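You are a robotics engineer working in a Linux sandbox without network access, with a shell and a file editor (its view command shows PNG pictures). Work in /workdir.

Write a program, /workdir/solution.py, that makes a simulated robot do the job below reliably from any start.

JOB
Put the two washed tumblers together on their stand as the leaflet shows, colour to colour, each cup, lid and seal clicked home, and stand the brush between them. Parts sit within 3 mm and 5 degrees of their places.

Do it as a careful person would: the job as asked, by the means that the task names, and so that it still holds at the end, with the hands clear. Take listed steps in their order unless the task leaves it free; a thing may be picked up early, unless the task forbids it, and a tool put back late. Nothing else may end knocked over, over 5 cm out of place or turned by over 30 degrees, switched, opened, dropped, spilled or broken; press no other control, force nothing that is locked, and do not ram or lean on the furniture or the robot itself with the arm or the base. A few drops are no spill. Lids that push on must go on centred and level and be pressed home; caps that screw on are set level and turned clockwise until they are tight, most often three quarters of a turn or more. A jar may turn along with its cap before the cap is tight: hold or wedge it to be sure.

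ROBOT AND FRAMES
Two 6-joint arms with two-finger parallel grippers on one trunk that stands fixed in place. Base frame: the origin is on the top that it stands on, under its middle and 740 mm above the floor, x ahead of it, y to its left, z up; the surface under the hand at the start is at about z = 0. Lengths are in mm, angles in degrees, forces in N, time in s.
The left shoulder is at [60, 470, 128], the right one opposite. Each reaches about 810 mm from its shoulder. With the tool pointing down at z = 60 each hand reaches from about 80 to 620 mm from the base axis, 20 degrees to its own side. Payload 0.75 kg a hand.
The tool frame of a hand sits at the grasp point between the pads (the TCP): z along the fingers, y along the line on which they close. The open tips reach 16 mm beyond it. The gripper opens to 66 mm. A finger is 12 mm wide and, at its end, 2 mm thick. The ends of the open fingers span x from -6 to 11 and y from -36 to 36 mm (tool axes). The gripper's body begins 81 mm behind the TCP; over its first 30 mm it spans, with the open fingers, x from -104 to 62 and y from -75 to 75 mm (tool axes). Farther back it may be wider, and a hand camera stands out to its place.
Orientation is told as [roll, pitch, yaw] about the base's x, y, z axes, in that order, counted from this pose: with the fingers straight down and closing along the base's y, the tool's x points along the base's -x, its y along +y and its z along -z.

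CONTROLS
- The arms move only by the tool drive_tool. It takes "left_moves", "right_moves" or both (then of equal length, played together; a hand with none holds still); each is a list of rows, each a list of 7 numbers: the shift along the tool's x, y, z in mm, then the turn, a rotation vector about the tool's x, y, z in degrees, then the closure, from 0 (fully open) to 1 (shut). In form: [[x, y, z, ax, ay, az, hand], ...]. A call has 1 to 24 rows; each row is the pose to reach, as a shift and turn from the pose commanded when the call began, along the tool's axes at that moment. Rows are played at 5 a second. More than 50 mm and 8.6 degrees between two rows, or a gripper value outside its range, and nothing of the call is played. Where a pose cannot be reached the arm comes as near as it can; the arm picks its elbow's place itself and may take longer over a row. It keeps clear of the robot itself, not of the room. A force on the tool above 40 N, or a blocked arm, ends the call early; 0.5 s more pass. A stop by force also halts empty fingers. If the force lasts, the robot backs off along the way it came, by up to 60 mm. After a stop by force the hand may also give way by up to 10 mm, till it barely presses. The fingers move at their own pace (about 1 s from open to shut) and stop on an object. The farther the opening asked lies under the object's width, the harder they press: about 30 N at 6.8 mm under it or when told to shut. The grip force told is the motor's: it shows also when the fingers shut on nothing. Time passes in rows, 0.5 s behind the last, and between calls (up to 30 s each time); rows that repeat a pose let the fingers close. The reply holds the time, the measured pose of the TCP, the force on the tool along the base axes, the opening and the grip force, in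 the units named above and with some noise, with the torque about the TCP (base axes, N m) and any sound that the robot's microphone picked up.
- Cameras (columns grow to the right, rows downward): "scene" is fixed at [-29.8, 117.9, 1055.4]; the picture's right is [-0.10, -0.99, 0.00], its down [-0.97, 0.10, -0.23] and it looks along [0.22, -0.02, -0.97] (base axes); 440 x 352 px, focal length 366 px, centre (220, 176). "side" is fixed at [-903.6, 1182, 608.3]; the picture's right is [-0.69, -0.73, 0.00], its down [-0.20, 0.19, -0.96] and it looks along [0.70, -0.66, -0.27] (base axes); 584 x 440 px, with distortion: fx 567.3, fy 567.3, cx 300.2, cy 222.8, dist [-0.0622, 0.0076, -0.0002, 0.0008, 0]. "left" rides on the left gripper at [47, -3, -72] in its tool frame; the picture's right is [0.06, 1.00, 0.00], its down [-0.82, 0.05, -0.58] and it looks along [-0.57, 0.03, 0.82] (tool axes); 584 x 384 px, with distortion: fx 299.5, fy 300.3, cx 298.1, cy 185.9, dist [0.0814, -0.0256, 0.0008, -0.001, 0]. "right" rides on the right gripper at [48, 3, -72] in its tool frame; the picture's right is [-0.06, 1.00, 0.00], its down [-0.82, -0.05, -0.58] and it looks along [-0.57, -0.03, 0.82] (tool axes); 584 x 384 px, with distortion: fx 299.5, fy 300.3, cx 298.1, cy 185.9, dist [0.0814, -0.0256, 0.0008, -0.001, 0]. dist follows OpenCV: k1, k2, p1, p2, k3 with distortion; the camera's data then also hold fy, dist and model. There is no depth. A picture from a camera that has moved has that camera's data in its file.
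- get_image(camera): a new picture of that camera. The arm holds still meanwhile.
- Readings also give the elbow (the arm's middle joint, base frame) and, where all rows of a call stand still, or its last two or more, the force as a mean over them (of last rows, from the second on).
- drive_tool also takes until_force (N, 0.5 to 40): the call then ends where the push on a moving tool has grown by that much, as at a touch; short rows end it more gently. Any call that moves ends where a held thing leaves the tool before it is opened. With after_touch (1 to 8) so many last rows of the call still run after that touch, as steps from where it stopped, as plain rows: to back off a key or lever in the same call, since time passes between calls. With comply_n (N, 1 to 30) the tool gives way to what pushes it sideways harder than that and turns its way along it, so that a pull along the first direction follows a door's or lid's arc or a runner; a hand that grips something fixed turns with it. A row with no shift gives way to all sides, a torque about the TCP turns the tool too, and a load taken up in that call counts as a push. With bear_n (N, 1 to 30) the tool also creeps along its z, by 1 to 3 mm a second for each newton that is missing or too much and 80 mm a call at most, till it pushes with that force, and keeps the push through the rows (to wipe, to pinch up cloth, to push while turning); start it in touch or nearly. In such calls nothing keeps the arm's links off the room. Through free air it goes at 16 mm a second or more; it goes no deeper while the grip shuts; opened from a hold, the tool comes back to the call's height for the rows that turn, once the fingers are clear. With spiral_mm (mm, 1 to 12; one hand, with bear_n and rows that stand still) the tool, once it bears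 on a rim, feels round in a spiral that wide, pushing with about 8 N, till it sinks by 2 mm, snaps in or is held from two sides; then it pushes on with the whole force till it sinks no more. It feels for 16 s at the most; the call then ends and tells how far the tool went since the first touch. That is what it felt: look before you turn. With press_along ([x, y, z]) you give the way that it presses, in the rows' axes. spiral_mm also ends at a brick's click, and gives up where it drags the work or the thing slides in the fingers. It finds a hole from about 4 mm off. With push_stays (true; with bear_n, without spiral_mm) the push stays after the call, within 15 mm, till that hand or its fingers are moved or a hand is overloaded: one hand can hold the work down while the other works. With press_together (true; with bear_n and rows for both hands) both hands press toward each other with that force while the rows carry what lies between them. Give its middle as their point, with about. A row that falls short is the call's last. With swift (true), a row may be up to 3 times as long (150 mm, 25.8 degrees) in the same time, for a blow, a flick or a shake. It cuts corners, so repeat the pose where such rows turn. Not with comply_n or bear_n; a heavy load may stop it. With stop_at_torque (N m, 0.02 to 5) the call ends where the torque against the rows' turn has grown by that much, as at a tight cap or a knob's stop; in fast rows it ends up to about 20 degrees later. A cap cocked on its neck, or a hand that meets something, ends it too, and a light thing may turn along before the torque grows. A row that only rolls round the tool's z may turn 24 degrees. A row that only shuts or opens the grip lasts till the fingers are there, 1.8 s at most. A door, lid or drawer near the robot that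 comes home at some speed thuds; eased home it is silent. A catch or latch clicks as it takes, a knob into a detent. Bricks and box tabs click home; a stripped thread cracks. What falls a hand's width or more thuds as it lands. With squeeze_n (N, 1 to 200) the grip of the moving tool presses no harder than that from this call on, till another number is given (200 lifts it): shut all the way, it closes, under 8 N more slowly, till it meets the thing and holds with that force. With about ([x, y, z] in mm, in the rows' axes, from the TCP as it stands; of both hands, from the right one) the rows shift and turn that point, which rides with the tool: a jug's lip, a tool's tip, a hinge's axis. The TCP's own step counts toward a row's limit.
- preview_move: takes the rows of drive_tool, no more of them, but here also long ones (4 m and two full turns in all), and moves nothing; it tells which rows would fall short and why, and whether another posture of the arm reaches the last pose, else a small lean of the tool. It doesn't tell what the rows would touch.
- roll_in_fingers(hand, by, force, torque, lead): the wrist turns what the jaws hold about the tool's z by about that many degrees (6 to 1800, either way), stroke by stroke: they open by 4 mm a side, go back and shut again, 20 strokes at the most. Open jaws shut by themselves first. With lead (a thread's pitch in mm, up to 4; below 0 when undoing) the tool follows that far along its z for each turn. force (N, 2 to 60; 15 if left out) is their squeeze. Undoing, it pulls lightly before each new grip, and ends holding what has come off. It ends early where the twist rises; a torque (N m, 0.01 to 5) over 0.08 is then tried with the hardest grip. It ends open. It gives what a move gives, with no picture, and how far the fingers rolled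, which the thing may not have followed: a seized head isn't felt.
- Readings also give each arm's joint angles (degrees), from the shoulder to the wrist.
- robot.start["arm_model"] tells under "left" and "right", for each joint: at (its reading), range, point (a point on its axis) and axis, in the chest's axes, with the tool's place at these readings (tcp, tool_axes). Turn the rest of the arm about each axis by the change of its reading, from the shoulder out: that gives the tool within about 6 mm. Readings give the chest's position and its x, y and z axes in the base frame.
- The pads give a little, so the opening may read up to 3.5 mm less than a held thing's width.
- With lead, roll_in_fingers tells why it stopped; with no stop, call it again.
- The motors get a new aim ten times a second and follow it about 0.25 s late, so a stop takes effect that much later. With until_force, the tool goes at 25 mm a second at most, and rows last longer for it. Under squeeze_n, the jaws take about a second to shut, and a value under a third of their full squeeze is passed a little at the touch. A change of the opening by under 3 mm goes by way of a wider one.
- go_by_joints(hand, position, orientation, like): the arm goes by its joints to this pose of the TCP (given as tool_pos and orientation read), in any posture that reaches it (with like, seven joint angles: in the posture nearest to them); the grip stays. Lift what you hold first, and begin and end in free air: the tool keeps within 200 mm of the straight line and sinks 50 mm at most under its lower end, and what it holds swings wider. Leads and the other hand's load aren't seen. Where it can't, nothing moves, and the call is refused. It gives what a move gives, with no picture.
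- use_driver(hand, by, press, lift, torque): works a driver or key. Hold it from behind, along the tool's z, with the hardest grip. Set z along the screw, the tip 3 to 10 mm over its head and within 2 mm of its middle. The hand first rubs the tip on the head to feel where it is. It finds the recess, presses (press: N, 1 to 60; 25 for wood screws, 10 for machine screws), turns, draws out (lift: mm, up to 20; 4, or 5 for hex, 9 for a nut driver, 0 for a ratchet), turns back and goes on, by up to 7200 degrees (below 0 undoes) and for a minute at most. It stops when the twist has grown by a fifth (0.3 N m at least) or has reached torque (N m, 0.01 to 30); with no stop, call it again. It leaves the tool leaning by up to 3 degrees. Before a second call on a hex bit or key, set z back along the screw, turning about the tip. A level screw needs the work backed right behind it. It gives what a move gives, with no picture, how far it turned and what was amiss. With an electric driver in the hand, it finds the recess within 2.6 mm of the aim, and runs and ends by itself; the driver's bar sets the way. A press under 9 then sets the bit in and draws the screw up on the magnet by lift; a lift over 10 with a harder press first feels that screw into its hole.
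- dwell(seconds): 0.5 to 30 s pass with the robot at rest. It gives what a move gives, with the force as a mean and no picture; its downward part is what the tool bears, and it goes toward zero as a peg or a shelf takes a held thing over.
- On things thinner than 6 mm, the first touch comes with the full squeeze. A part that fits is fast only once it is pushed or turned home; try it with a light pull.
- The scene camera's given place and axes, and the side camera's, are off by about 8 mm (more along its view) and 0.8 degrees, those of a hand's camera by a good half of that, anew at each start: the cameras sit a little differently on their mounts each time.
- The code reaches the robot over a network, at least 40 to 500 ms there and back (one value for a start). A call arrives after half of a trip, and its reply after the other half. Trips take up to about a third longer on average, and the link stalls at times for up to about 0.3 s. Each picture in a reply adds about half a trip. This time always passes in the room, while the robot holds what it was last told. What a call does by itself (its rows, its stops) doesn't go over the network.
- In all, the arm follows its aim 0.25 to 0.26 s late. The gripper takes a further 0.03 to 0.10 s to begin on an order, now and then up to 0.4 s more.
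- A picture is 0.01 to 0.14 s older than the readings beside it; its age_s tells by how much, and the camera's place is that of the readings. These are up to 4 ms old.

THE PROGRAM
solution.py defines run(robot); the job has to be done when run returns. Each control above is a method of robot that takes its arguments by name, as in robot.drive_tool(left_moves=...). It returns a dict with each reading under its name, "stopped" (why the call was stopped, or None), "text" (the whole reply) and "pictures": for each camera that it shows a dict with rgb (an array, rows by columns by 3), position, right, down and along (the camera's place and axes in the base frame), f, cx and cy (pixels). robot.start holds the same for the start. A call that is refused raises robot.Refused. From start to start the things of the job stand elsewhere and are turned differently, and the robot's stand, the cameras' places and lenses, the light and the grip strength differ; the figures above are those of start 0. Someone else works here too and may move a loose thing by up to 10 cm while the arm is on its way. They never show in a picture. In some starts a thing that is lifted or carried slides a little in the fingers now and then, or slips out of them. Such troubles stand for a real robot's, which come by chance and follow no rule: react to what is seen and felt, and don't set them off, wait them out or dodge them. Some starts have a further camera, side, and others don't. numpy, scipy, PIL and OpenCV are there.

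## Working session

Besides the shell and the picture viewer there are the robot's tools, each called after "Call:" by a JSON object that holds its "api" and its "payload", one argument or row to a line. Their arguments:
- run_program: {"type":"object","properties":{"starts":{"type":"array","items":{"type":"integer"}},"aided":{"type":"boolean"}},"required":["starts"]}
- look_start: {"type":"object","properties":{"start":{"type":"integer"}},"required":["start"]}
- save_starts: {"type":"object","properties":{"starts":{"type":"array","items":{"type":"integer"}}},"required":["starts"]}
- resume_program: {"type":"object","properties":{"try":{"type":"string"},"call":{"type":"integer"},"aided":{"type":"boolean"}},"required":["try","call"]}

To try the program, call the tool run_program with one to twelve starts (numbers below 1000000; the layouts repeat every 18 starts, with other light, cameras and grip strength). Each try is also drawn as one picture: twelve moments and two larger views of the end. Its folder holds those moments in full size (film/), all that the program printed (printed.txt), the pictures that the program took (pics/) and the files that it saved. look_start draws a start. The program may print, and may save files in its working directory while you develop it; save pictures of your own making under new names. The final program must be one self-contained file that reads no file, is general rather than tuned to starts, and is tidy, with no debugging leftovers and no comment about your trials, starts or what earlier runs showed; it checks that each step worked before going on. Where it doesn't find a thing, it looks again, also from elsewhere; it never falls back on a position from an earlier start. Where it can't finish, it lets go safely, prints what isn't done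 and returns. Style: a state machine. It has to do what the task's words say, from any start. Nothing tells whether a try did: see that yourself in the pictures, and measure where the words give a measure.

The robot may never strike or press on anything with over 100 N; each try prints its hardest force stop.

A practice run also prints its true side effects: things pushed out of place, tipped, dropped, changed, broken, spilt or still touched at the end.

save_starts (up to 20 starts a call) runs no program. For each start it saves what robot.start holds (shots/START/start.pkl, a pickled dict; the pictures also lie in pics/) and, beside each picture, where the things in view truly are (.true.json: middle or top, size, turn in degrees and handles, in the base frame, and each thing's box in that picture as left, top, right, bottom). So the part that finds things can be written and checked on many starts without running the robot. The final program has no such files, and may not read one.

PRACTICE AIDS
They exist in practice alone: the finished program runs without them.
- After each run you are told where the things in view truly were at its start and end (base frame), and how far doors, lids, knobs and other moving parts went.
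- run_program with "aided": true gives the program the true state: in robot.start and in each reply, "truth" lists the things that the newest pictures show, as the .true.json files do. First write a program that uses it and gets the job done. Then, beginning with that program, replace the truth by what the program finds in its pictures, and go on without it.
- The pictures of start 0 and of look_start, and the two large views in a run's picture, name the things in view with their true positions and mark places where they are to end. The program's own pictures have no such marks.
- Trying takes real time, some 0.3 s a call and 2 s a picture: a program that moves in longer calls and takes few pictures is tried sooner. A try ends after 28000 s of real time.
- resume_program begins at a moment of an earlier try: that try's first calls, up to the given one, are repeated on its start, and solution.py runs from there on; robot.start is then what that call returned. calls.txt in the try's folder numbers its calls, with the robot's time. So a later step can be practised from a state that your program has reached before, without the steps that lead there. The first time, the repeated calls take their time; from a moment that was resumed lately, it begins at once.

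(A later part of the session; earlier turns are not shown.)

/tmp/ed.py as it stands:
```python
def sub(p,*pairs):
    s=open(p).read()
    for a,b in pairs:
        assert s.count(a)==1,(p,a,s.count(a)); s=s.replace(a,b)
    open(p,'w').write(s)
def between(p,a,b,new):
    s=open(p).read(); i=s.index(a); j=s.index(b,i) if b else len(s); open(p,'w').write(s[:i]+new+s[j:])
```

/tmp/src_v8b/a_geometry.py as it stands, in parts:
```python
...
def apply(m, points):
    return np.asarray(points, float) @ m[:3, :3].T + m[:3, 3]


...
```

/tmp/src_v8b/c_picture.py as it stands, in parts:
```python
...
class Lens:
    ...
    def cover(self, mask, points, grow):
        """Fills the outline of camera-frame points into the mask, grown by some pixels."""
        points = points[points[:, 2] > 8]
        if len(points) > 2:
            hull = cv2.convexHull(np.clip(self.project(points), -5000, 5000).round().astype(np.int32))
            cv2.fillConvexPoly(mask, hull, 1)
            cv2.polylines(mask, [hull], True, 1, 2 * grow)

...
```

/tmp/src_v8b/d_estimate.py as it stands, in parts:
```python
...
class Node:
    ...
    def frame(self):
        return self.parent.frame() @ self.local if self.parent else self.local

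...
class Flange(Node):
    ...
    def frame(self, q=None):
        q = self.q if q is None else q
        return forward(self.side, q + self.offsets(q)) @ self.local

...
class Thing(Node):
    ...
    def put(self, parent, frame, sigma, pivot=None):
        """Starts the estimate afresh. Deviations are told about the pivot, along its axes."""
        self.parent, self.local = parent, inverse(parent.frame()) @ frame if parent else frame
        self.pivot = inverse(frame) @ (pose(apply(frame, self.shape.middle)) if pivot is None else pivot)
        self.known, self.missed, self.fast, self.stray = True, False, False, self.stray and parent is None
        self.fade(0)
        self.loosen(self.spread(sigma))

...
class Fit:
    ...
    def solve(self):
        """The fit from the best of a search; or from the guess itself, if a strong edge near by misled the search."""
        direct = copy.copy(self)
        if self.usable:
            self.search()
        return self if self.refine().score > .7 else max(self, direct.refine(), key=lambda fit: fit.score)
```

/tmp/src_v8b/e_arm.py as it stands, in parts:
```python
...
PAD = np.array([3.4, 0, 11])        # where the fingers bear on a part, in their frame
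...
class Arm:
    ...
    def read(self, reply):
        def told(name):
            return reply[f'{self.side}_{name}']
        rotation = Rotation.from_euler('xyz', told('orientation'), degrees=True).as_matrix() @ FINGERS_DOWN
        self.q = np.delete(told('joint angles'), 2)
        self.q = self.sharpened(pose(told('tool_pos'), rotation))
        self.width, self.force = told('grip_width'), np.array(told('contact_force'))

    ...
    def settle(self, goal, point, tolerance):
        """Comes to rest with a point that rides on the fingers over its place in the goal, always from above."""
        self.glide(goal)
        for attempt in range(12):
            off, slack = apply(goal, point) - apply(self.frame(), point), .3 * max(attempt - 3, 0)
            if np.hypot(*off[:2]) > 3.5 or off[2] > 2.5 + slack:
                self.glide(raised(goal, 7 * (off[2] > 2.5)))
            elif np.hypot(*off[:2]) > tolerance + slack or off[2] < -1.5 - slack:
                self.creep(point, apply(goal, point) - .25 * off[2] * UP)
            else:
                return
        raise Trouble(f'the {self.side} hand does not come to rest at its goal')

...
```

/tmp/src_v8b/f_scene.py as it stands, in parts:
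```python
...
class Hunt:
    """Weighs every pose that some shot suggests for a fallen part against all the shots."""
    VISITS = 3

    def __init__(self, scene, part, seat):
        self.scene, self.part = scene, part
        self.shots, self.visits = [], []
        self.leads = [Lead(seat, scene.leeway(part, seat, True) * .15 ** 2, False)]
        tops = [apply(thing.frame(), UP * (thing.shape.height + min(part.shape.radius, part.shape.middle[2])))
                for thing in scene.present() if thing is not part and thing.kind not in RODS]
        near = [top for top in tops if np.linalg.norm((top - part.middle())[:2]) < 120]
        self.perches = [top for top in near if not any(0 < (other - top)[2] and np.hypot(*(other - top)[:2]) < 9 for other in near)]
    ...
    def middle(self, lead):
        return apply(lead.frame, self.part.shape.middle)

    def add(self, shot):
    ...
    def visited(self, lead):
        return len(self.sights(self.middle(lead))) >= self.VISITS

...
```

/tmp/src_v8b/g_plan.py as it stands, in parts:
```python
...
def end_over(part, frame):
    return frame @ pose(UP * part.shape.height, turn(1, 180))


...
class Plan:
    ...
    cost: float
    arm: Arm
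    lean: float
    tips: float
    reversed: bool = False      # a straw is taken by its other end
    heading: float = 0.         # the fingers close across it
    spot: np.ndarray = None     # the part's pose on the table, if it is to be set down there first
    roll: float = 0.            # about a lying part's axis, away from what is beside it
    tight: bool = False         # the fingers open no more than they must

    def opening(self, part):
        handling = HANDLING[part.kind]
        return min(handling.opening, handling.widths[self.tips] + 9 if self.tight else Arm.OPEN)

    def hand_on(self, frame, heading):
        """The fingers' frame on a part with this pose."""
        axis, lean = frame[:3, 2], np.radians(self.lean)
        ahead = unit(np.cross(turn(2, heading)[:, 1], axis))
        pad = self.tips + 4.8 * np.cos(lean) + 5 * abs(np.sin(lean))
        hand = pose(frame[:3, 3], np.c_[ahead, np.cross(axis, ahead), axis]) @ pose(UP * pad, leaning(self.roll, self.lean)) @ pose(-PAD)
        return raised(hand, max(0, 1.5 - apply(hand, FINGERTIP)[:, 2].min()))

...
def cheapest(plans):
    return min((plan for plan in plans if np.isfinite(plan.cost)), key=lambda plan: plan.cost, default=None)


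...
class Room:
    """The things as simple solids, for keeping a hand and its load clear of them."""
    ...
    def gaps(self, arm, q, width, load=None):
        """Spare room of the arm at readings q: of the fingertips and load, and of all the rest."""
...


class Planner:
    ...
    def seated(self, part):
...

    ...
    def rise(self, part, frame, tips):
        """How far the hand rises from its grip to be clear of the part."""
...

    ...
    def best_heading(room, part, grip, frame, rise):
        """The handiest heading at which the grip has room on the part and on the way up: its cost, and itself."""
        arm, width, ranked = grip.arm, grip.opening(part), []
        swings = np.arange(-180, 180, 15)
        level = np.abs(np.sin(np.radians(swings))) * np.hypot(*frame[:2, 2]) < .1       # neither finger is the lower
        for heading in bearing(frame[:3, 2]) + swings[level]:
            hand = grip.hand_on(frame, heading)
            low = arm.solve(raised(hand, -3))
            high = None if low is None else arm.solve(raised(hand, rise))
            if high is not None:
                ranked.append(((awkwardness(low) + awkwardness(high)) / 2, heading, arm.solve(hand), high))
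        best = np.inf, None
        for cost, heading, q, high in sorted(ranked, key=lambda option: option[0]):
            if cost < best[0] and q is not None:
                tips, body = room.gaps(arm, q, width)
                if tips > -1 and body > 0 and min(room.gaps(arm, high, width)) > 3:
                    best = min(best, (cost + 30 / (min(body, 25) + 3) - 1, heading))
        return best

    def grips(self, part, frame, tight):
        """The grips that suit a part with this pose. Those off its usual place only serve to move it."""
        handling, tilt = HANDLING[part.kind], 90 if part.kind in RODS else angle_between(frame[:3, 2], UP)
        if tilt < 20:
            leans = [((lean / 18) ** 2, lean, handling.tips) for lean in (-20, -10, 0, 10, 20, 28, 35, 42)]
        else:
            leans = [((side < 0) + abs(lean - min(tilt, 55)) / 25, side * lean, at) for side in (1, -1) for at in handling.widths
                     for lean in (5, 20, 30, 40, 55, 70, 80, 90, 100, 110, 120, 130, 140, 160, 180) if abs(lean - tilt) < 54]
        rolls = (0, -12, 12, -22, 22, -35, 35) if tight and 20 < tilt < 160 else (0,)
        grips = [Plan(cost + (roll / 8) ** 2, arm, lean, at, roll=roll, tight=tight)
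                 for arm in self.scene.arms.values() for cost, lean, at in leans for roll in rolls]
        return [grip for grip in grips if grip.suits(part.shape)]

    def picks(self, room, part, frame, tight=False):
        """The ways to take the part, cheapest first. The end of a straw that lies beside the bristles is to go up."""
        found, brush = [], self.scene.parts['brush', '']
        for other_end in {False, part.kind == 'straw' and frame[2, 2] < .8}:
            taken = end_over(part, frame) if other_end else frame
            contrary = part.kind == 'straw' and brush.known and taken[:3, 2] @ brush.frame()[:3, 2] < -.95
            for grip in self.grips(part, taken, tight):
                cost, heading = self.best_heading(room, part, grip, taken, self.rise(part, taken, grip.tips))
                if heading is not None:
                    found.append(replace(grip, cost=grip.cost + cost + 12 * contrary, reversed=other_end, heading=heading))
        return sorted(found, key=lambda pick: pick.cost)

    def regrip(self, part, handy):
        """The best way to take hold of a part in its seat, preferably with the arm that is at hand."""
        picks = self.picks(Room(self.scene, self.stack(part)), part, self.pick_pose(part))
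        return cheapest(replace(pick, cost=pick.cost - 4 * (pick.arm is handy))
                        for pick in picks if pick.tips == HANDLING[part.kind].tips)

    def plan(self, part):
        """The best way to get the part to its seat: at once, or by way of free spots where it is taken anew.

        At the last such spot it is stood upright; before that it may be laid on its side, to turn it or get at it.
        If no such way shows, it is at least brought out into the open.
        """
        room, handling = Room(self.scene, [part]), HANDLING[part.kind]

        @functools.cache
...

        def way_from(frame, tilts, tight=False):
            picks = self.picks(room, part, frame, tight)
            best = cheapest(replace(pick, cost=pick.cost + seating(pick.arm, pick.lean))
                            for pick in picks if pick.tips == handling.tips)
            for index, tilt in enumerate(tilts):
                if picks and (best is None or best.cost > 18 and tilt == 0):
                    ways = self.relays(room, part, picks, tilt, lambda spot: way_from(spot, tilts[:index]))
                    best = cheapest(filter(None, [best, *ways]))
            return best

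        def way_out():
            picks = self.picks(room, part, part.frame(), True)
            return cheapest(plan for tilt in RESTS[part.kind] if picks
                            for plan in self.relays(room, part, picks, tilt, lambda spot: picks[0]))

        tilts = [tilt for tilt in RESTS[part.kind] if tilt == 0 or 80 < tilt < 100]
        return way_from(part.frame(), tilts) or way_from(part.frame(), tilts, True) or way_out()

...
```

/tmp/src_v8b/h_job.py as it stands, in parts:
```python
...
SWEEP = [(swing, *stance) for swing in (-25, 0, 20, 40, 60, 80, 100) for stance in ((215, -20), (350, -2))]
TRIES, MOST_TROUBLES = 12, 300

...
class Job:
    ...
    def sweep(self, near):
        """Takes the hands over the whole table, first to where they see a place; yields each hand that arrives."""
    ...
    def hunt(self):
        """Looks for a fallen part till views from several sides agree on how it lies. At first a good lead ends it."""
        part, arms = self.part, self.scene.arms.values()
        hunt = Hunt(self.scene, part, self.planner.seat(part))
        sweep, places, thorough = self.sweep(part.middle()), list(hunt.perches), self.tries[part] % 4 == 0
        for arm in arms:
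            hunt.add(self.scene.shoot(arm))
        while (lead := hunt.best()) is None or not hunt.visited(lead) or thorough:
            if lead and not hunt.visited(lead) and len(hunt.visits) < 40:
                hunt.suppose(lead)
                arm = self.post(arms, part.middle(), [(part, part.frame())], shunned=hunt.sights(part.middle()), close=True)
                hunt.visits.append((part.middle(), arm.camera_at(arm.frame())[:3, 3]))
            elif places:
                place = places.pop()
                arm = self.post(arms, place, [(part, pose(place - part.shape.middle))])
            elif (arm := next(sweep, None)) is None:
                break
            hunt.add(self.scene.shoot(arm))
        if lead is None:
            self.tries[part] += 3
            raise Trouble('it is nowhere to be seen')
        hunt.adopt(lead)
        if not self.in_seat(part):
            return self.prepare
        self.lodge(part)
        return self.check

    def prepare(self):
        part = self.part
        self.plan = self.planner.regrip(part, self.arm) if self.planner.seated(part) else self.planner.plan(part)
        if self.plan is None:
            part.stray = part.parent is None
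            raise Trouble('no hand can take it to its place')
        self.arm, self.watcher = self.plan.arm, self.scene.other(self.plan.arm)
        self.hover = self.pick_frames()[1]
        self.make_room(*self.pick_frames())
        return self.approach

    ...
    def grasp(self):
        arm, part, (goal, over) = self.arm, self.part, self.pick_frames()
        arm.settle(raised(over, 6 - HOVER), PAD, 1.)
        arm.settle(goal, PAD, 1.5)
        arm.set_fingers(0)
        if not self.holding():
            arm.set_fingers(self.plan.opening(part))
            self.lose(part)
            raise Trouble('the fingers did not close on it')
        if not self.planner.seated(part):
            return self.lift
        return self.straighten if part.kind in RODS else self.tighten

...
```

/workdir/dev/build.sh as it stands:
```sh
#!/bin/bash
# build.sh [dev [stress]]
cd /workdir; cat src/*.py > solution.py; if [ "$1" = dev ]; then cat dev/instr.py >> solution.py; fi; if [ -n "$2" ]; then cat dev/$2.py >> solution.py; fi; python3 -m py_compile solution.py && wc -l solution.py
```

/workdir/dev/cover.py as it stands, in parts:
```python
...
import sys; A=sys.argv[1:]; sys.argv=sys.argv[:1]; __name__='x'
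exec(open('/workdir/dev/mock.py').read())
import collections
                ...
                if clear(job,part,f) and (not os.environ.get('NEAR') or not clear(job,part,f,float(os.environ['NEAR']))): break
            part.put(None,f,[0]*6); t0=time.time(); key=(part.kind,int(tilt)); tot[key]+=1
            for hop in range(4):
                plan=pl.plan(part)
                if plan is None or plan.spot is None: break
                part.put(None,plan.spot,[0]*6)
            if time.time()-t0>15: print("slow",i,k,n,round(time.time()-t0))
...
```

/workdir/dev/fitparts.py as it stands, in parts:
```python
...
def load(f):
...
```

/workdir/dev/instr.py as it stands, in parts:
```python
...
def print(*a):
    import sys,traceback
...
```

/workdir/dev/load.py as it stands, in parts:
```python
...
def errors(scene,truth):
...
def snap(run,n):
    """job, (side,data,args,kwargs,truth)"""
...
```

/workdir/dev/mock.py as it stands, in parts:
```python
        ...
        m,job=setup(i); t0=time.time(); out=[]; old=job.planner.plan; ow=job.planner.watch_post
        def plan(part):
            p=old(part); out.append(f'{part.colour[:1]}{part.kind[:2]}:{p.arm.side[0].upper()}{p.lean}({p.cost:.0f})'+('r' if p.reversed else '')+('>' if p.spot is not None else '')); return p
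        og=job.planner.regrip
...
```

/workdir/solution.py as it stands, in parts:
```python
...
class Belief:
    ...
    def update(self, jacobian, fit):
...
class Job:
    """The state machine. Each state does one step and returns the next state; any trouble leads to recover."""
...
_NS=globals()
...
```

```bash
cd /workdir && cat > /tmp/e.py <<'EOF'
exec(open('/workdir/dev/ed.py').read())
sub('src/h_job.py',
("""        sweep, places, thorough = self.sweep(part.middle()), list(hunt.perches), self.tries[part] % 4 == 0
""","""        sweep, places = self.sweep(part.middle()), list(hunt.perches)
        enough = hunt.STRONG if self.tries[part] % 4 else np.inf
"""),
("not hunt.visited(lead) or thorough:","not hunt.visited(lead) or lead.support < enough:"),
("At first a good lead ends it.","Mostly a strong lead ends it."),
("""        part = self.part
        self.plan = self.planner.regrip(part, self.arm) if self.planner.seated(part) else self.planner.plan(part)
""","""        \"\"\"Plans the grip. The more often a part has been tried, the nearer the hand may come to what is beside it.\"\"\"
        part, graze = self.part, np.clip(2 * (self.tries[self.part] - 3), 0, 8)
        self.plan = self.planner.regrip(part, self.arm) if self.planner.seated(part) else self.planner.plan(part, graze)
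"""))
sub('src/f_scene.py',("    VISITS = 3\n","    VISITS, STRONG = 3, 45\n"))
sub('src/g_plan.py',
("""    tight: bool = False         # the fingers open no more than they must
""","""    tight: bool = False         # the fingers open no more than they must
    graze: float = 0.           # how far the hand may come into the margins round things
"""),
("""                tips, body = room.gaps(arm, q, width)
                if tips > -1 and body > 0 and min(room.gaps(arm, high, width)) > 3:
                    best = min(best, (cost + 30 / (min(body, 25) + 3) - 1, heading))""",
"""                tips, body = np.add(room.gaps(arm, q, width), grip.graze)
                if tips > -1 and body > 0 and min(room.gaps(arm, high, width)) > 3:
                    best = min(best, (cost + 30 / (min(body, 25) + 3) - 1 + 3 * grip.graze / (tips + 3), heading))"""),
("def grips(self, part, frame, tight):","def grips(self, part, frame, tight=False, graze=0.):"),
("roll=roll, tight=tight)","roll=roll, tight=tight, graze=graze)"),
("def plan(self, part):","def plan(self, part, graze):"),
("""        def way_from(frame, tilts, tight=False):
            picks = self.picks(room, part, frame, tight)""","""        def way_from(frame, tilts, **manner):
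            picks = self.picks(room, part, frame, **manner)"""),
("best.cost > 18 and tilt == 0):","best.cost > 18 and index == 0):"),
("part.frame(), True)\n            return cheapest(plan","part.frame(), tight=True, graze=graze)\n            return cheapest(plan"),
("way_from(part.frame(), tilts, True) or","way_from(part.frame(), tilts, tight=True) or"))
between('src/g_plan.py',"    def picks(self","    def regrip",'''    def reversals(self, part, frame, any_end):
        """Whether to take a straw by its other end. If it can be, the end that lies beside the bristles goes up."""
        brush = self.scene.parts['brush', '']
        if part.kind != 'straw' or frame[2, 2] > .8:
            return [False]
        if any_end or part.stray:
            return [False, True]
        beside = brush.known and np.linalg.norm(brush.middle() - apply(frame, part.shape.middle)) < 75
        return [beside and frame[:3, 2] @ brush.frame()[:3, 2] < 0]

    def picks(self, room, part, frame, **manner):
        """The ways to take the part, cheapest first."""
        found = []
        for other_end in self.reversals(part, frame, manner.get('tight')):
            taken = end_over(part, frame) if other_end else frame
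            for grip in self.grips(part, taken, **manner):
                cost, heading = self.best_heading(room, part, grip, taken, self.rise(part, taken, grip.tips))
                if heading is not None:
                    found.append(replace(grip, cost=grip.cost + cost, reversed=other_end, heading=heading))
        return sorted(found, key=lambda pick: pick.cost)

''')
sub('dev/mock.py',("def plan(part):\n            p=old(part)","def plan(part,g):\n            p=old(part,g)"))
sub('dev/cover.py',("plan=pl.plan(part)","plan=pl.plan(part,0) or pl.plan(part,8)\n                if plan and plan.graze: print('  graze',i,k,n,part.name,tilt,plan.lean,plan.roll,plan.tips)"),("part.put(None,f,[0]*6); t0","part.stray=scen in('any','dropped'); part.put(None,f,[0]*6); t0"),("part.put(None,plan.spot,[0]*6)","part.stray=False; part.put(None,plan.spot,[0]*6)"))
EOF
python3 /tmp/e.py; sed -n 30,61p dev/load.py; ls runs/027_start59/*.pkz | tail -140 | head -12
```

```text
    out={}
    for t in scene.things:
        if t.known and TRUTH[t.name] in truth:
            c=truth[TRUTH[t.name]]['centre']; m=apply(t.frame(),[96,0,133]) if t.kind=='leaflet' else t.middle()
            out[t.name+('?' if t.missed else '')]=np.round(m-c,1).tolist()
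    if scene.leaflet.frame is not None and 'leaflet' in truth: out['leaflet']=np.round(apply(scene.leaflet.frame,[96,0,133])-truth['leaflet']['centre']).tolist()
    return out
def verbose():
    old=Fit.refine
    def f(s):
        old(s); print('     fit',s.thing.name,np.round(apply(s.result(),s.thing.shape.middle)),'yaw',round(bearing(s.result()[:3,2 if s.thing.kind in RODS else 0])),'e/p/shown %.2f %.2f %.2f'%(s.edge,s.paint,s.shown),'step',s.step); return s
    Fit.refine=f
if os.environ.get('V'): verbose()
import zlib,io
class _U(pickle.Unpickler):
    def persistent_load(s,p): return globals()[p[1]] if p[0]=='cls' else None
def snap(run,n):
    """job, (side,data,args,kwargs,truth)"""
    name=f'look_{n:03d}.pkz' if isinstance(n,int) else n
    return _U(io.BytesIO(zlib.decompress(open(f'/workdir/runs/{run}/{name}','rb').read()))).load()
def reshape(job):
    sc=job.scene; sc.stand.shape=stand_shape(); sc.stand.fast=sc.stand.stray=False
    for (k,c),t in sc.parts.items(): t.shape=part_shape(k,c); t.fast=getattr(t,"fast",False); t.stray=getattr(t,"stray",False)
    for a in sc.arms.values(): a.fingers.shape=finger_shape(66.)
def zoom(fit,data,z=5,size=(400,400)):
    """crop round a fit: green found edges, red not found"""
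    px,nr=fit.outline(); off,found=fit.picture.nearest_edges(px,nr,1.5); c=(px.min(0)+px.max(0))/2
    z=min(z,.9*min(np.array(size)/np.ptp(px,axis=0))); M=np.array([[-z,0,size[0]/2+z*c[0]],[0,-z,size[1]/2+z*c[1]]])
    im=cv2.warpAffine(data['rgb'][...,::-1].copy(),M,size,flags=cv2.INTER_CUBIC); im=(255*(im/255)**.7).astype(np.uint8); blur=np.hypot(.2,.12*fit.scale)
    for p,o,f in zip(px@M[:,:2].T+M[:,2],off,found): cv2.circle(im,tuple(np.round(p*16).astype(int).tolist()),20,(0,255,0) if f and abs(o)<.45+1.2*blur else (0,255,255) if f else (0,0,255),-1,cv2.LINE_AA,4)
    cv2.putText(im,f'{fit.thing.name} e{fit.edge:.2f} p{fit.paint:.2f} s{fit.shown:.2f}',(3,12),0,.45,(255,255,255),1,cv2.LINE_AA)
    return im
runs/027_start59/look_107.pkz
runs/027_start59/look_108.pkz
runs/027_start59/look_109.pkz
runs/027_start59/look_110.pkz
runs/027_start59/look_111.pkz
runs/027_start59/look_112.pkz
runs/027_start59/look_113.pkz
runs/027_start59/look_114.pkz
runs/027_start59/look_115.pkz
runs/027_start59/look_116.pkz
runs/027_start59/look_117.pkz
runs/027_start59/look_118.pkz
```

```bash
cd /workdir && cat > /tmp/e.py <<'EOF'
exec(open('/workdir/dev/ed.py').read())
sub('src/g_plan.py',
("        if any_end or part.stray:\n","        if any_end:\n"),
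("def picks(self, room, part, frame, **manner):","def picks(self, room, part, frame, any_end=False, **manner):"),
("manner.get('tight')","any_end"),
("part.frame(), tight=True, graze=graze)","part.frame(), any_end=True, tight=True, graze=graze)"),
("        return way_from(part.frame(), tilts) or way_from(part.frame(), tilts, tight=True) or way_out()",
"        return (way_from(part.frame(), tilts, any_end=part.stray)\n                or way_from(part.frame(), tilts, any_end=True, tight=True) or way_out())"))
EOF
python3 /tmp/e.py; cat > /tmp/t.py <<'EOF'
exec(open('/workdir/dev/load.py').read())
job,ex=snap('027_start59',110); sc=job.scene; p=sc.parts['straw','orange']; p.missed=False
print(p.middle(),p.frame()[:3,2],sc.leaflet.frame[:3,3], errors(sc,ex[4]).get('leaflet'))
for g in (0,2,4,6,8):
    t0=time.time(); pl=job.planner.plan(p,g); print(g,round(time.time()-t0),pl and (pl.arm.side,round(pl.cost),pl.lean,pl.tips,pl.roll,pl.reversed,round(pl.heading),pl.spot[:2,3]))
    if pl:
        f=end_over(p,p.frame()) if pl.reversed else p.frame(); h=pl.hand_on(f,pl.heading); print('  pad',apply(h,PAD),'z',h[:3,2],'y',h[:3,1],Room(sc,[p]).gaps(pl.arm,pl.arm.solve(h),pl.opening(p)))
EOF
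OMP_NUM_THREADS=1 python3 /tmp/t.py
```

```text
[ 481.84 -118.6     4.51] [-0.07  1.    0.  ] [492. -68.   0.] [1.0, 7.0, 0.0]
0 11 None
2 11 None
4 11 ('left', 49, 70, 158, -22, False, 94, array([191.99, 206.03]))
  pad [476.54 -39.44   7.86] z [ 0.37 -0.32 -0.87] y [-0.93 -0.06 -0.37] (np.float64(-1.6831357886196123), np.float64(-2.7504477869647825))
6 11 ('left', 45, 70, 158, -22, False, 94, array([191.99, 206.03]))
  pad [476.54 -39.44   7.86] z [ 0.37 -0.32 -0.87] y [-0.93 -0.06 -0.37] (np.float64(-1.6831357886196123), np.float64(-2.7504477869647825))
8 12 ('left', 43, 70, 158, -22, False, 94, array([191.99, 206.03]))
  pad [476.54 -39.44   7.86] z [ 0.37 -0.32 -0.87] y [-0.93 -0.06 -0.37] (np.float64(-1.6831357886196123), np.float64(-2.7504477869647825))
```

```bash
cd /workdir && export OMP_NUM_THREADS=1 && (timeout 550 python3 dev/mock.py 4 7 15 12 2>&1 | cut -c1-250 > /tmp/mock_a.txt & timeout 550 python3 dev/cover.py jit straw,brush 6 4 7 10 12 15 3 2>&1 > /tmp/mock_b.txt; wait); cat /tmp/mock_a.txt /tmp/mock_b.txt; cat dev/replay.py; sed -n 420,428p runs/027_start59/calls.txt | cut -c1-150
```

```text
All parts are in their places.
4 tbo:R0(3) obo:R0(3) tcu:R10(3) ocu:L0(6)> ocu:R10(2) tli:R20(5) [R0] oli:R10(3) [R0] tse:L20(7) ose:R0(3) tst:R55(7) ost:R70(7) br:R-55(18) | sim 476s calls 257 pics 91 cpu 30
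/workdir/src/e_arm.py:20: UserWarning: Gimbal lock detected. Setting third angle to zero since it is not possible to uniquely determine all angles.
  reply = getattr(self.robot, control)(**arguments)
All parts are in their places.
7 tbo:R0(4) obo:L35(15) tcu:R10(3) ocu:L35(13) tli:R10(3) [R0] oli:R10(4) [R0] tse:L20(5) ose:R-10(6) tst:R110(17) ost:R90(10) br:R55(6) | sim 461s calls 245 pics 84 cpu 25
All parts are in their places.
15 tbo:R0(3) obo:R0(3) tcu:R35(8) ocu:L28(6) tli:R28(7) [R0] oli:R0(3) [R0] tse:L0(7)> tse:R10(2) ose:R0(3) tst:R90(10) ost:R100(12) br:R-100(12) | sim 477s calls 260 pics 91 cpu 28
All parts are in their places.
12 tbo:R0(2) obo:L20(9) tcu:L20(4) ocu:L20(5) tli:R10(3) [R0] oli:R10(4) [R0] tse:L20(5) ose:R0(3) tst:R55(7) ost:R80(8) br:R80(12) | sim 430s calls 238 pics 84 cpu 26
{('straw', 90): '0/72', ('brush', 90): '0/36'}
exec(open('/workdir/dev/load.py').read())
def replay(run,n,names=None,z=5):
    job,(side,data,a,k,truth)=snap(run,n); reshape(job); sc=job.scene; arm=sc.arms[side]
    fits=[]; old=Fit.solve
    def f(s):
        r=old(s); fits.append(r); return r
    Fit.solve=f
    try: got=sc.study(sc.shoot(arm,data),sc.things)
    finally: Fit.solve=old
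    ims=[]
    for ft in fits:
        if ft.usable and (not names or ft.thing.name in names):
            print(n,side,ft.thing.name,'step',ft.step,'sd',np.sqrt(np.diag(ft.cov)),'e/p/s %.2f %.2f %.2f scale %.2f'%(ft.edge,ft.paint,ft.shown,ft.scale)); ims.append(zoom(ft,data,z))
    return job,ims,truth
if __name__=='__main__':
    ims=[]
    for spec in sys.argv[1:]:
        run,n,names=spec.split(':'); ims+=replay(run,int(n),names.split(',') if names else None)[1]
    sheet(ims,min(len(ims),4))
420 690.2 s drive_tool
421 691.6 s drive_tool
422 693.0 s drive_tool
423 698.4 s drive_tool
424 700.2 s drive_tool
425 700.2 s get_image
426 701.9 s get_image
427 705.8 s drive_tool
428 705.9 s get_image
```

```bash
cd /workdir && cat > dev/resume.sh <<'EOF'
#!/bin/bash
# resume.sh RUN LOOK [STATE]: dev build that goes on from a snapshot; then resume_program at that look's call
cd /workdir; dev/build.sh dev
python3 - "$@" >> solution.py <<'PY'
import sys,base64
run,n=sys.argv[1],int(sys.argv[2]); state=sys.argv[3] if len(sys.argv)>3 else 'choose'
print(f'''
import base64
_B={base64.b64encode(open(f'/workdir/runs/{run}/look_{n:03d}.pkz','rb').read())!r}
def _init(s,robot):
    class U(pickle.Unpickler):
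        def persistent_load(u,p): return _NS[p[1]] if p[0]=='cls' else robot
    s.__dict__.update(U(io.BytesIO(zlib.decompress(base64.b64decode(_B)))).load()[0].__dict__)
Job.__init__=_init
Job.survey=lambda s:s.{state}
''')
PY
EOF
chmod +x dev/resume.sh; dev/resume.sh 027_start59 105; python3 -m py_compile solution.py; ls -la solution.py
```

```text
2440 solution.py
-rw-r--r-- 1 agent agent 1038691 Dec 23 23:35 solution.py
```

Call:
{"api": "resume_program", "payload": {
  "try": "027_start59",
  "call": 425,
  "aided": true
}}

```text
start 59: the program ran to its end; ended at 1594 s after 400 calls; force stops 0; side effects: none; picture: runs/028_start59/film.png
truly, at the start (base frame, mm): tumbler stand middle [352.0, -117.0, 29.0], turned 0.0 degrees; teal silicone boot middle [166.0, 22.0, 15.0], turned 12.0 degrees; teal straw middle [294.0, -454.0, 18.0], turned -120.0 degrees; orange silicone boot middle [200.0, 247.0, 15.0], turned -120.0 degrees; orange straw middle [338.0, -378.0, 18.0], turned -120.0 degrees; straw brush middle [333.0, -424.0, 19.0], turned -120.0 degrees; teal tumbler middle [309.0, 9.0, 53.0], turned -108.0 degrees; teal tumbler lid middle [393.0, 102.0, 11.0], turned 115.0 degrees; teal straw seal middle [304.0, 140.0, 10.0], turned 73.0 degrees; orange tumbler middle [495.0, 209.0, 53.0], turned -62.0 degrees; orange tumbler lid middle [413.0, -270.0, 11.0], turned -88.0 degrees; orange straw seal middle [270.0, -269.0, 10.0], turned -82.0 degrees; leaflet middle [587.0, -75.0, 133.0], turned -90.0 degrees; straw rest middle [316.0, -416.0, 10.0], turned -120.0 degrees
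truly, at the end (base frame, mm): tumbler stand middle [352.0, -116.0, 29.0], turned 0.0 degrees; teal silicone boot middle [295.0, -121.0, 27.0], turned -19.0 degrees; teal straw middle [294.0, -122.0, 106.0], turned -2.0 degrees; orange silicone boot middle [407.0, -123.0, 27.0], turned -120.0 degrees; orange straw middle [235.0, 36.0, 4.0], turned 20.0 degrees; straw brush middle [352.0, -85.0, 99.0], turned -1.0 degrees; teal tumbler middle [295.0, -121.0, 69.0], turned -135.0 degrees; teal tumbler lid middle [295.0, -121.0, 123.0], turned 76.0 degrees; teal straw seal middle [295.0, -121.0, 136.0], turned 61.0 degrees; orange tumbler middle [407.0, -123.0, 69.0], turned -96.0 degrees; orange tumbler lid middle [407.0, -123.0, 123.0], turned -77.0 degrees; orange straw seal middle [407.0, -123.0, 136.0], turned -75.0 degrees; straw rest middle [316.0, -416.0, 10.0], turned -120.0 degrees
[7 prepare] prepare (orange straw): no hand can take it to its place
[80 grasp] grasp (orange straw): the left hand does not come to rest at its goal
[111 grasp] grasp (orange straw): the left hand does not come to rest at its goal
[136 grasp] grasp (orange straw): the left hand does not come to rest at its goal
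[161 grasp] grasp (orange straw): the left hand does not come to rest at its goal
[236 grasp] grasp (orange straw): the left hand does not come to rest at its goal
[269 grasp] grasp (orange straw): the left hand does not come to rest at its goal
[295 grasp] grasp (orange straw): the left hand does not come to rest at its goal
[353 carry] carry (orange straw): stopped in row 16 (left hand): the held thing left the tool; the commanded pose is now the measured one
[400 finish] Not done: orange straw
[400 finish] cpu 381 clock 1594.0 looks 118
```

```bash
cd /workdir && grep -v "look \|HUNT" runs/028_start59/log.txt | cut -c1-170 | sed -n 8,50p; echo ...; grep -v "look \|HUNT" runs/028_start59/log.txt | cut -c1-170 | grep -A45 "\[29[5-9] .*recover" | head -70
```

```text
  [7 t712] withdraw orange straw 
  [7 t712] choose orange straw 
  [7 t712] hunt orange straw 
    ADOPTED orange straw at [ 481. -118.    6.] tilt 90 err [-0.  1.  2.] true z4.0 t90
  [63 t889] prepare orange straw 
  [63 t889] approach orange straw left lean 70 tips 158 cost 51 spot [191.99 206.03]
  [66 t912] grasp orange straw 
      #67 t914 l z32.5 F[0.0, -0.9, 0.8] w17.6 true [482, -123, 4] t90  
      #68 t915 l z20.9 F[-3.4, 5.2, 7.3] w17.6 true [482, -123, 4] t90  
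      #69 t916 l z20.9 F[-5.9, 7.9, 8.9] w17.6 true [482, -123, 4] t90  
      #70 t917 l z20.9 F[-5.8, 6.5, 8.2] w17.6 true [482, -123, 4] t90  
      #71 t918 l z20.9 F[-5.7, 7.0, 7.5] w17.6 true [482, -123, 4] t90  
      #72 t919 l z20.9 F[-5.1, 6.4, 8.4] w17.6 true [482, -123, 4] t90  
      #73 t920 l z20.9 F[-6.3, 8.0, 8.2] w17.6 true [482, -123, 4] t90  
      #74 t920 l z20.9 F[-5.0, 6.6, 6.7] w17.4 true [482, -123, 4] t90  
      #75 t921 l z20.9 F[-2.8, 4.1, 8.3] w17.4 true [482, -123, 4] t90  
      #76 t922 l z20.9 F[-3.9, 4.3, 9.4] w17.4 true [482, -123, 4] t90  
      #77 t923 l z20.9 F[-3.4, 4.8, 9.4] w17.4 true [482, -123, 4] t90  
      #78 t924 l z20.9 F[-3.6, 3.9, 8.8] w17.4 true [482, -123, 4] t90  
      #79 t924 l z20.9 F[-3.9, 4.4, 8.9] w17.2 true [482, -123, 4] t90  
      #80 t925 l z20.9 F[-2.8, 4.4, 7.2] w17.4 true [482, -123, 4] t90  
!! grasp (orange straw): the left hand does not come to rest at its goal
  [80 t925] recover orange straw 
  [80 t925] withdraw orange straw 
  [81 t927] choose orange straw 
  [81 t927] hunt orange straw 
    ADOPTED orange straw at [ 483. -120.    5.] tilt 90 err [ 1. -0.  1.] true z4.0 t90
  [91 t949] prepare orange straw 
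  [91 t949] approach orange straw left lean 70 tips 158 cost 49 spot [191.99 206.03]
  [94 t972] grasp orange straw 
      #95 t973 l z35.4 F[0.1, -0.8, 1.4] w17.2 true [482, -123, 4] t90  
      #96 t974 l z31.0 F[0.9, -1.4, -0.5] w17.2 true [482, -123, 4] t90  
      #97 t976 l z40.6 F[1.1, -0.8, -1.4] w17.2 true [482, -123, 4] t90  
      #98 t977 l z33.0 F[-2.1, 1.8, 0.2] w17.2 true [482, -123, 4] t90  
      #99 t978 l z20.9 F[-2.9, 4.8, 12.2] w17.2 true [479, -124, 4] t90  
      #100 t980 l z20.8 F[-0.5, 0.1, 6.4] w16.4 true [479, -124, 4] t90  
      #101 t980 l z20.8 F[0.5, -0.9, 8.2] w16.6 true [479, -124, 4] t90  
      #102 t981 l z20.8 F[-0.7, -1.2, 9.9] w16.6 true [479, -124, 4] t90  
      #103 t982 l z20.8 F[0.4, -1.1, 11.8] w16.6 true [479, -124, 4] t90  
      #104 t983 l z20.8 F[1.3, -2.2, 9.4] w16.6 true [479, -124, 4] t90  
      #105 t984 l z20.8 F[1.9, -1.0, 10.2] w16.4 true [479, -124, 4] t90  
      #106 t984 l z20.8 F[2.2, -2.2, 7.7] w16.4 true [479, -124, 4] t90  
      #107 t985 l z20.8 F[2.6, -2.3, 7.3] w16.4 true [479, -124, 4] t90  
...
  [295 t1413] recover orange straw 
  [295 t1413] withdraw orange straw 
  [296 t1415] choose orange straw 
  [296 t1415] hunt orange straw 
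    ADOPTED orange straw at [ 480. -126.    6.] tilt 89 err [ 0. -5.  2.] true z4.0 t90
  [303 t1426] prepare orange straw 
  [303 t1426] approach orange straw left lean 70 tips 158 cost 46 spot [191.99 206.03]
  [306 t1446] grasp orange straw 
      #307 t1448 l z36.5 F[0.1, -0.9, 0.6] w17.2 true [480, -124, 4] t90  
      #308 t1449 l z34.3 F[0.6, 0.4, -0.1] w17.2 true [480, -124, 4] t90  
      #309 t1450 l z20.8 F[-2.3, 2.9, 8.0] w17.2 true [480, -124, 4] t90  
      #310 t1451 l z20.7 F[-4.3, 5.8, 9.1] w17.2 true [480, -124, 4] t90  
      #311 t1452 l z20.8 F[-2.0, 4.9, 7.5] w17.2 true [480, -124, 4] t90  
      #312 t1452 l z20.8 F[-3.4, 4.7, 8.6] w17.2 true [480, -124, 4] t90  
      #313 t1453 l z20.8 F[-2.9, 1.2, 9.2] w17.2 true [480, -124, 4] t90  
      #314 t1454 l z20.8 F[-0.8, 1.5, 8.4] w17.0 true [480, -124, 4] t90  
      #315 t1455 l z20.8 F[-1.4, 2.2, 8.2] w17.0 true [480, -124, 4] t90  
      #316 t1456 l z20.8 F[-1.1, 1.4, 7.7] w17.0 true [480, -124, 4] t90  
      #317 t1456 l z20.8 F[-1.4, 1.4, 9.3] w17.0 true [480, -124, 4] t90  
      #318 t1457 l z20.8 F[-1.1, 1.7, 8.2] w17.0 true [480, -124, 4] t90  
      #319 t1458 l z20.8 F[-1.9, 1.9, 9.2] w17.0 true [480, -124, 4] t90  
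      #320 t1459 l z20.8 F[-1.9, 0.4, 8.7] w17.0 true [480, -124, 4] t90  
      #321 t1460 l z19.3 F[-0.5, 0.4, 5.2] w6.4 true [481, -124, 4] t90  
  [321 t1460] lift orange straw pad off [-0.81 -1.67  2.4 ]
      #322 t1462 l z49.7 F[1.7, -0.7, -2.2] w6.4 true [480, -122, 34] t90  
  [322 t1462] carry orange straw 
  [326 t1480] aim orange straw 
      #329 t1482 l z35.1 F[2.7, -3.1, -0.8] w6.4 true [234, 123, 25] t90 rel [-173, 246, -81]  
      #332 t1485 l z30.2 F[0.9, -0.3, 1.1] w6.4 true [234, 122, 19] t90 rel [-173, 245, -87]  
      #333 t1486 l z29.8 F[-1.0, 0.9, 0.0] w6.4 true [232, 123, 20] t90 rel [-175, 246, -86]  
      #334 t1487 l z28.4 F[-0.2, 0.7, 0.3] w6.4 true [233, 123, 18] t90 rel [-174, 246, -88]  
  [334 t1487] insert orange straw est [0.13 0.37 2.68] axis [ 25.5  -51.31] true [-174, 246, -88]
      #335 t1488 l z25.2 F[0.9, 1.1, 1.6] w6.4 true [234, 122, 14] t90 rel [-173, 245, -92]  
      #336 t1489 l z21.4 F[-0.6, 1.0, 0.9] w6.4 true [233, 123, 11] t90 rel [-174, 246, -95]  
      #337 t1490 l z17.8 F[-0.6, 0.3, 0.6] w6.4 true [233, 122, 8] t90 rel [-174, 245, -98]  
      #338 t1491 l z14.8 F[-0.1, -1.1, 1.4] w6.4 true [233, 123, 4] t90 rel [-174, 246, -102]  
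      #339 t1491 l z14.3 F[0.0, 1.0, 7.3] w6.4 true [233, 123, 4] t90 rel [-174, 246, -102]  
  [339 t1491] release orange straw est [  0.56  -0.15 -11.66] axis [ 25.58 -51.27] true [-174, 246, -102]
      #340 t1492 l z14.6 F[-0.1, 0.8, -0.7] w6.4 true [233, 123, 4] t90  
      #341 t1494 l z16.1 F[-2.7, 0.0, 2.5] w17.2 true [233, 123, 4] t90  
      #342 t1495 l z48.9 F[0.7, -0.4, -1.6] w17.4 true [233, 123, 4] t90  
  [342 t1495] check orange straw 
  [344 t1495] choose orange straw 
  [344 t1495] prepare orange straw 
  [345 t1502] approach orange straw left lean 80 tips 150 cost 8 spot None
  [348 t1505] grasp orange straw 
```

```bash
cd /workdir && cat > /tmp/e.py <<'EOF'
exec(open('/workdir/dev/ed.py').read())
sub('src/e_arm.py',("or off[2] < -1.5 - slack:","or -off[2] > max(tolerance, 1.5) + slack:"))
sub('src/h_job.py',("arm.settle(goal, PAD, 1.5)","arm.settle(goal, PAD, 1.5 + self.plan.graze / 2)"),("TRIES, MOST_TROUBLES = 12, 300","TRIES, MOST_TROUBLES = 16, 300"))
EOF
python3 /tmp/e.py; rm -rf /tmp/src_v9; cp -r src /tmp/src_v9; dev/build.sh dev
```

```text
2440 solution.py
```

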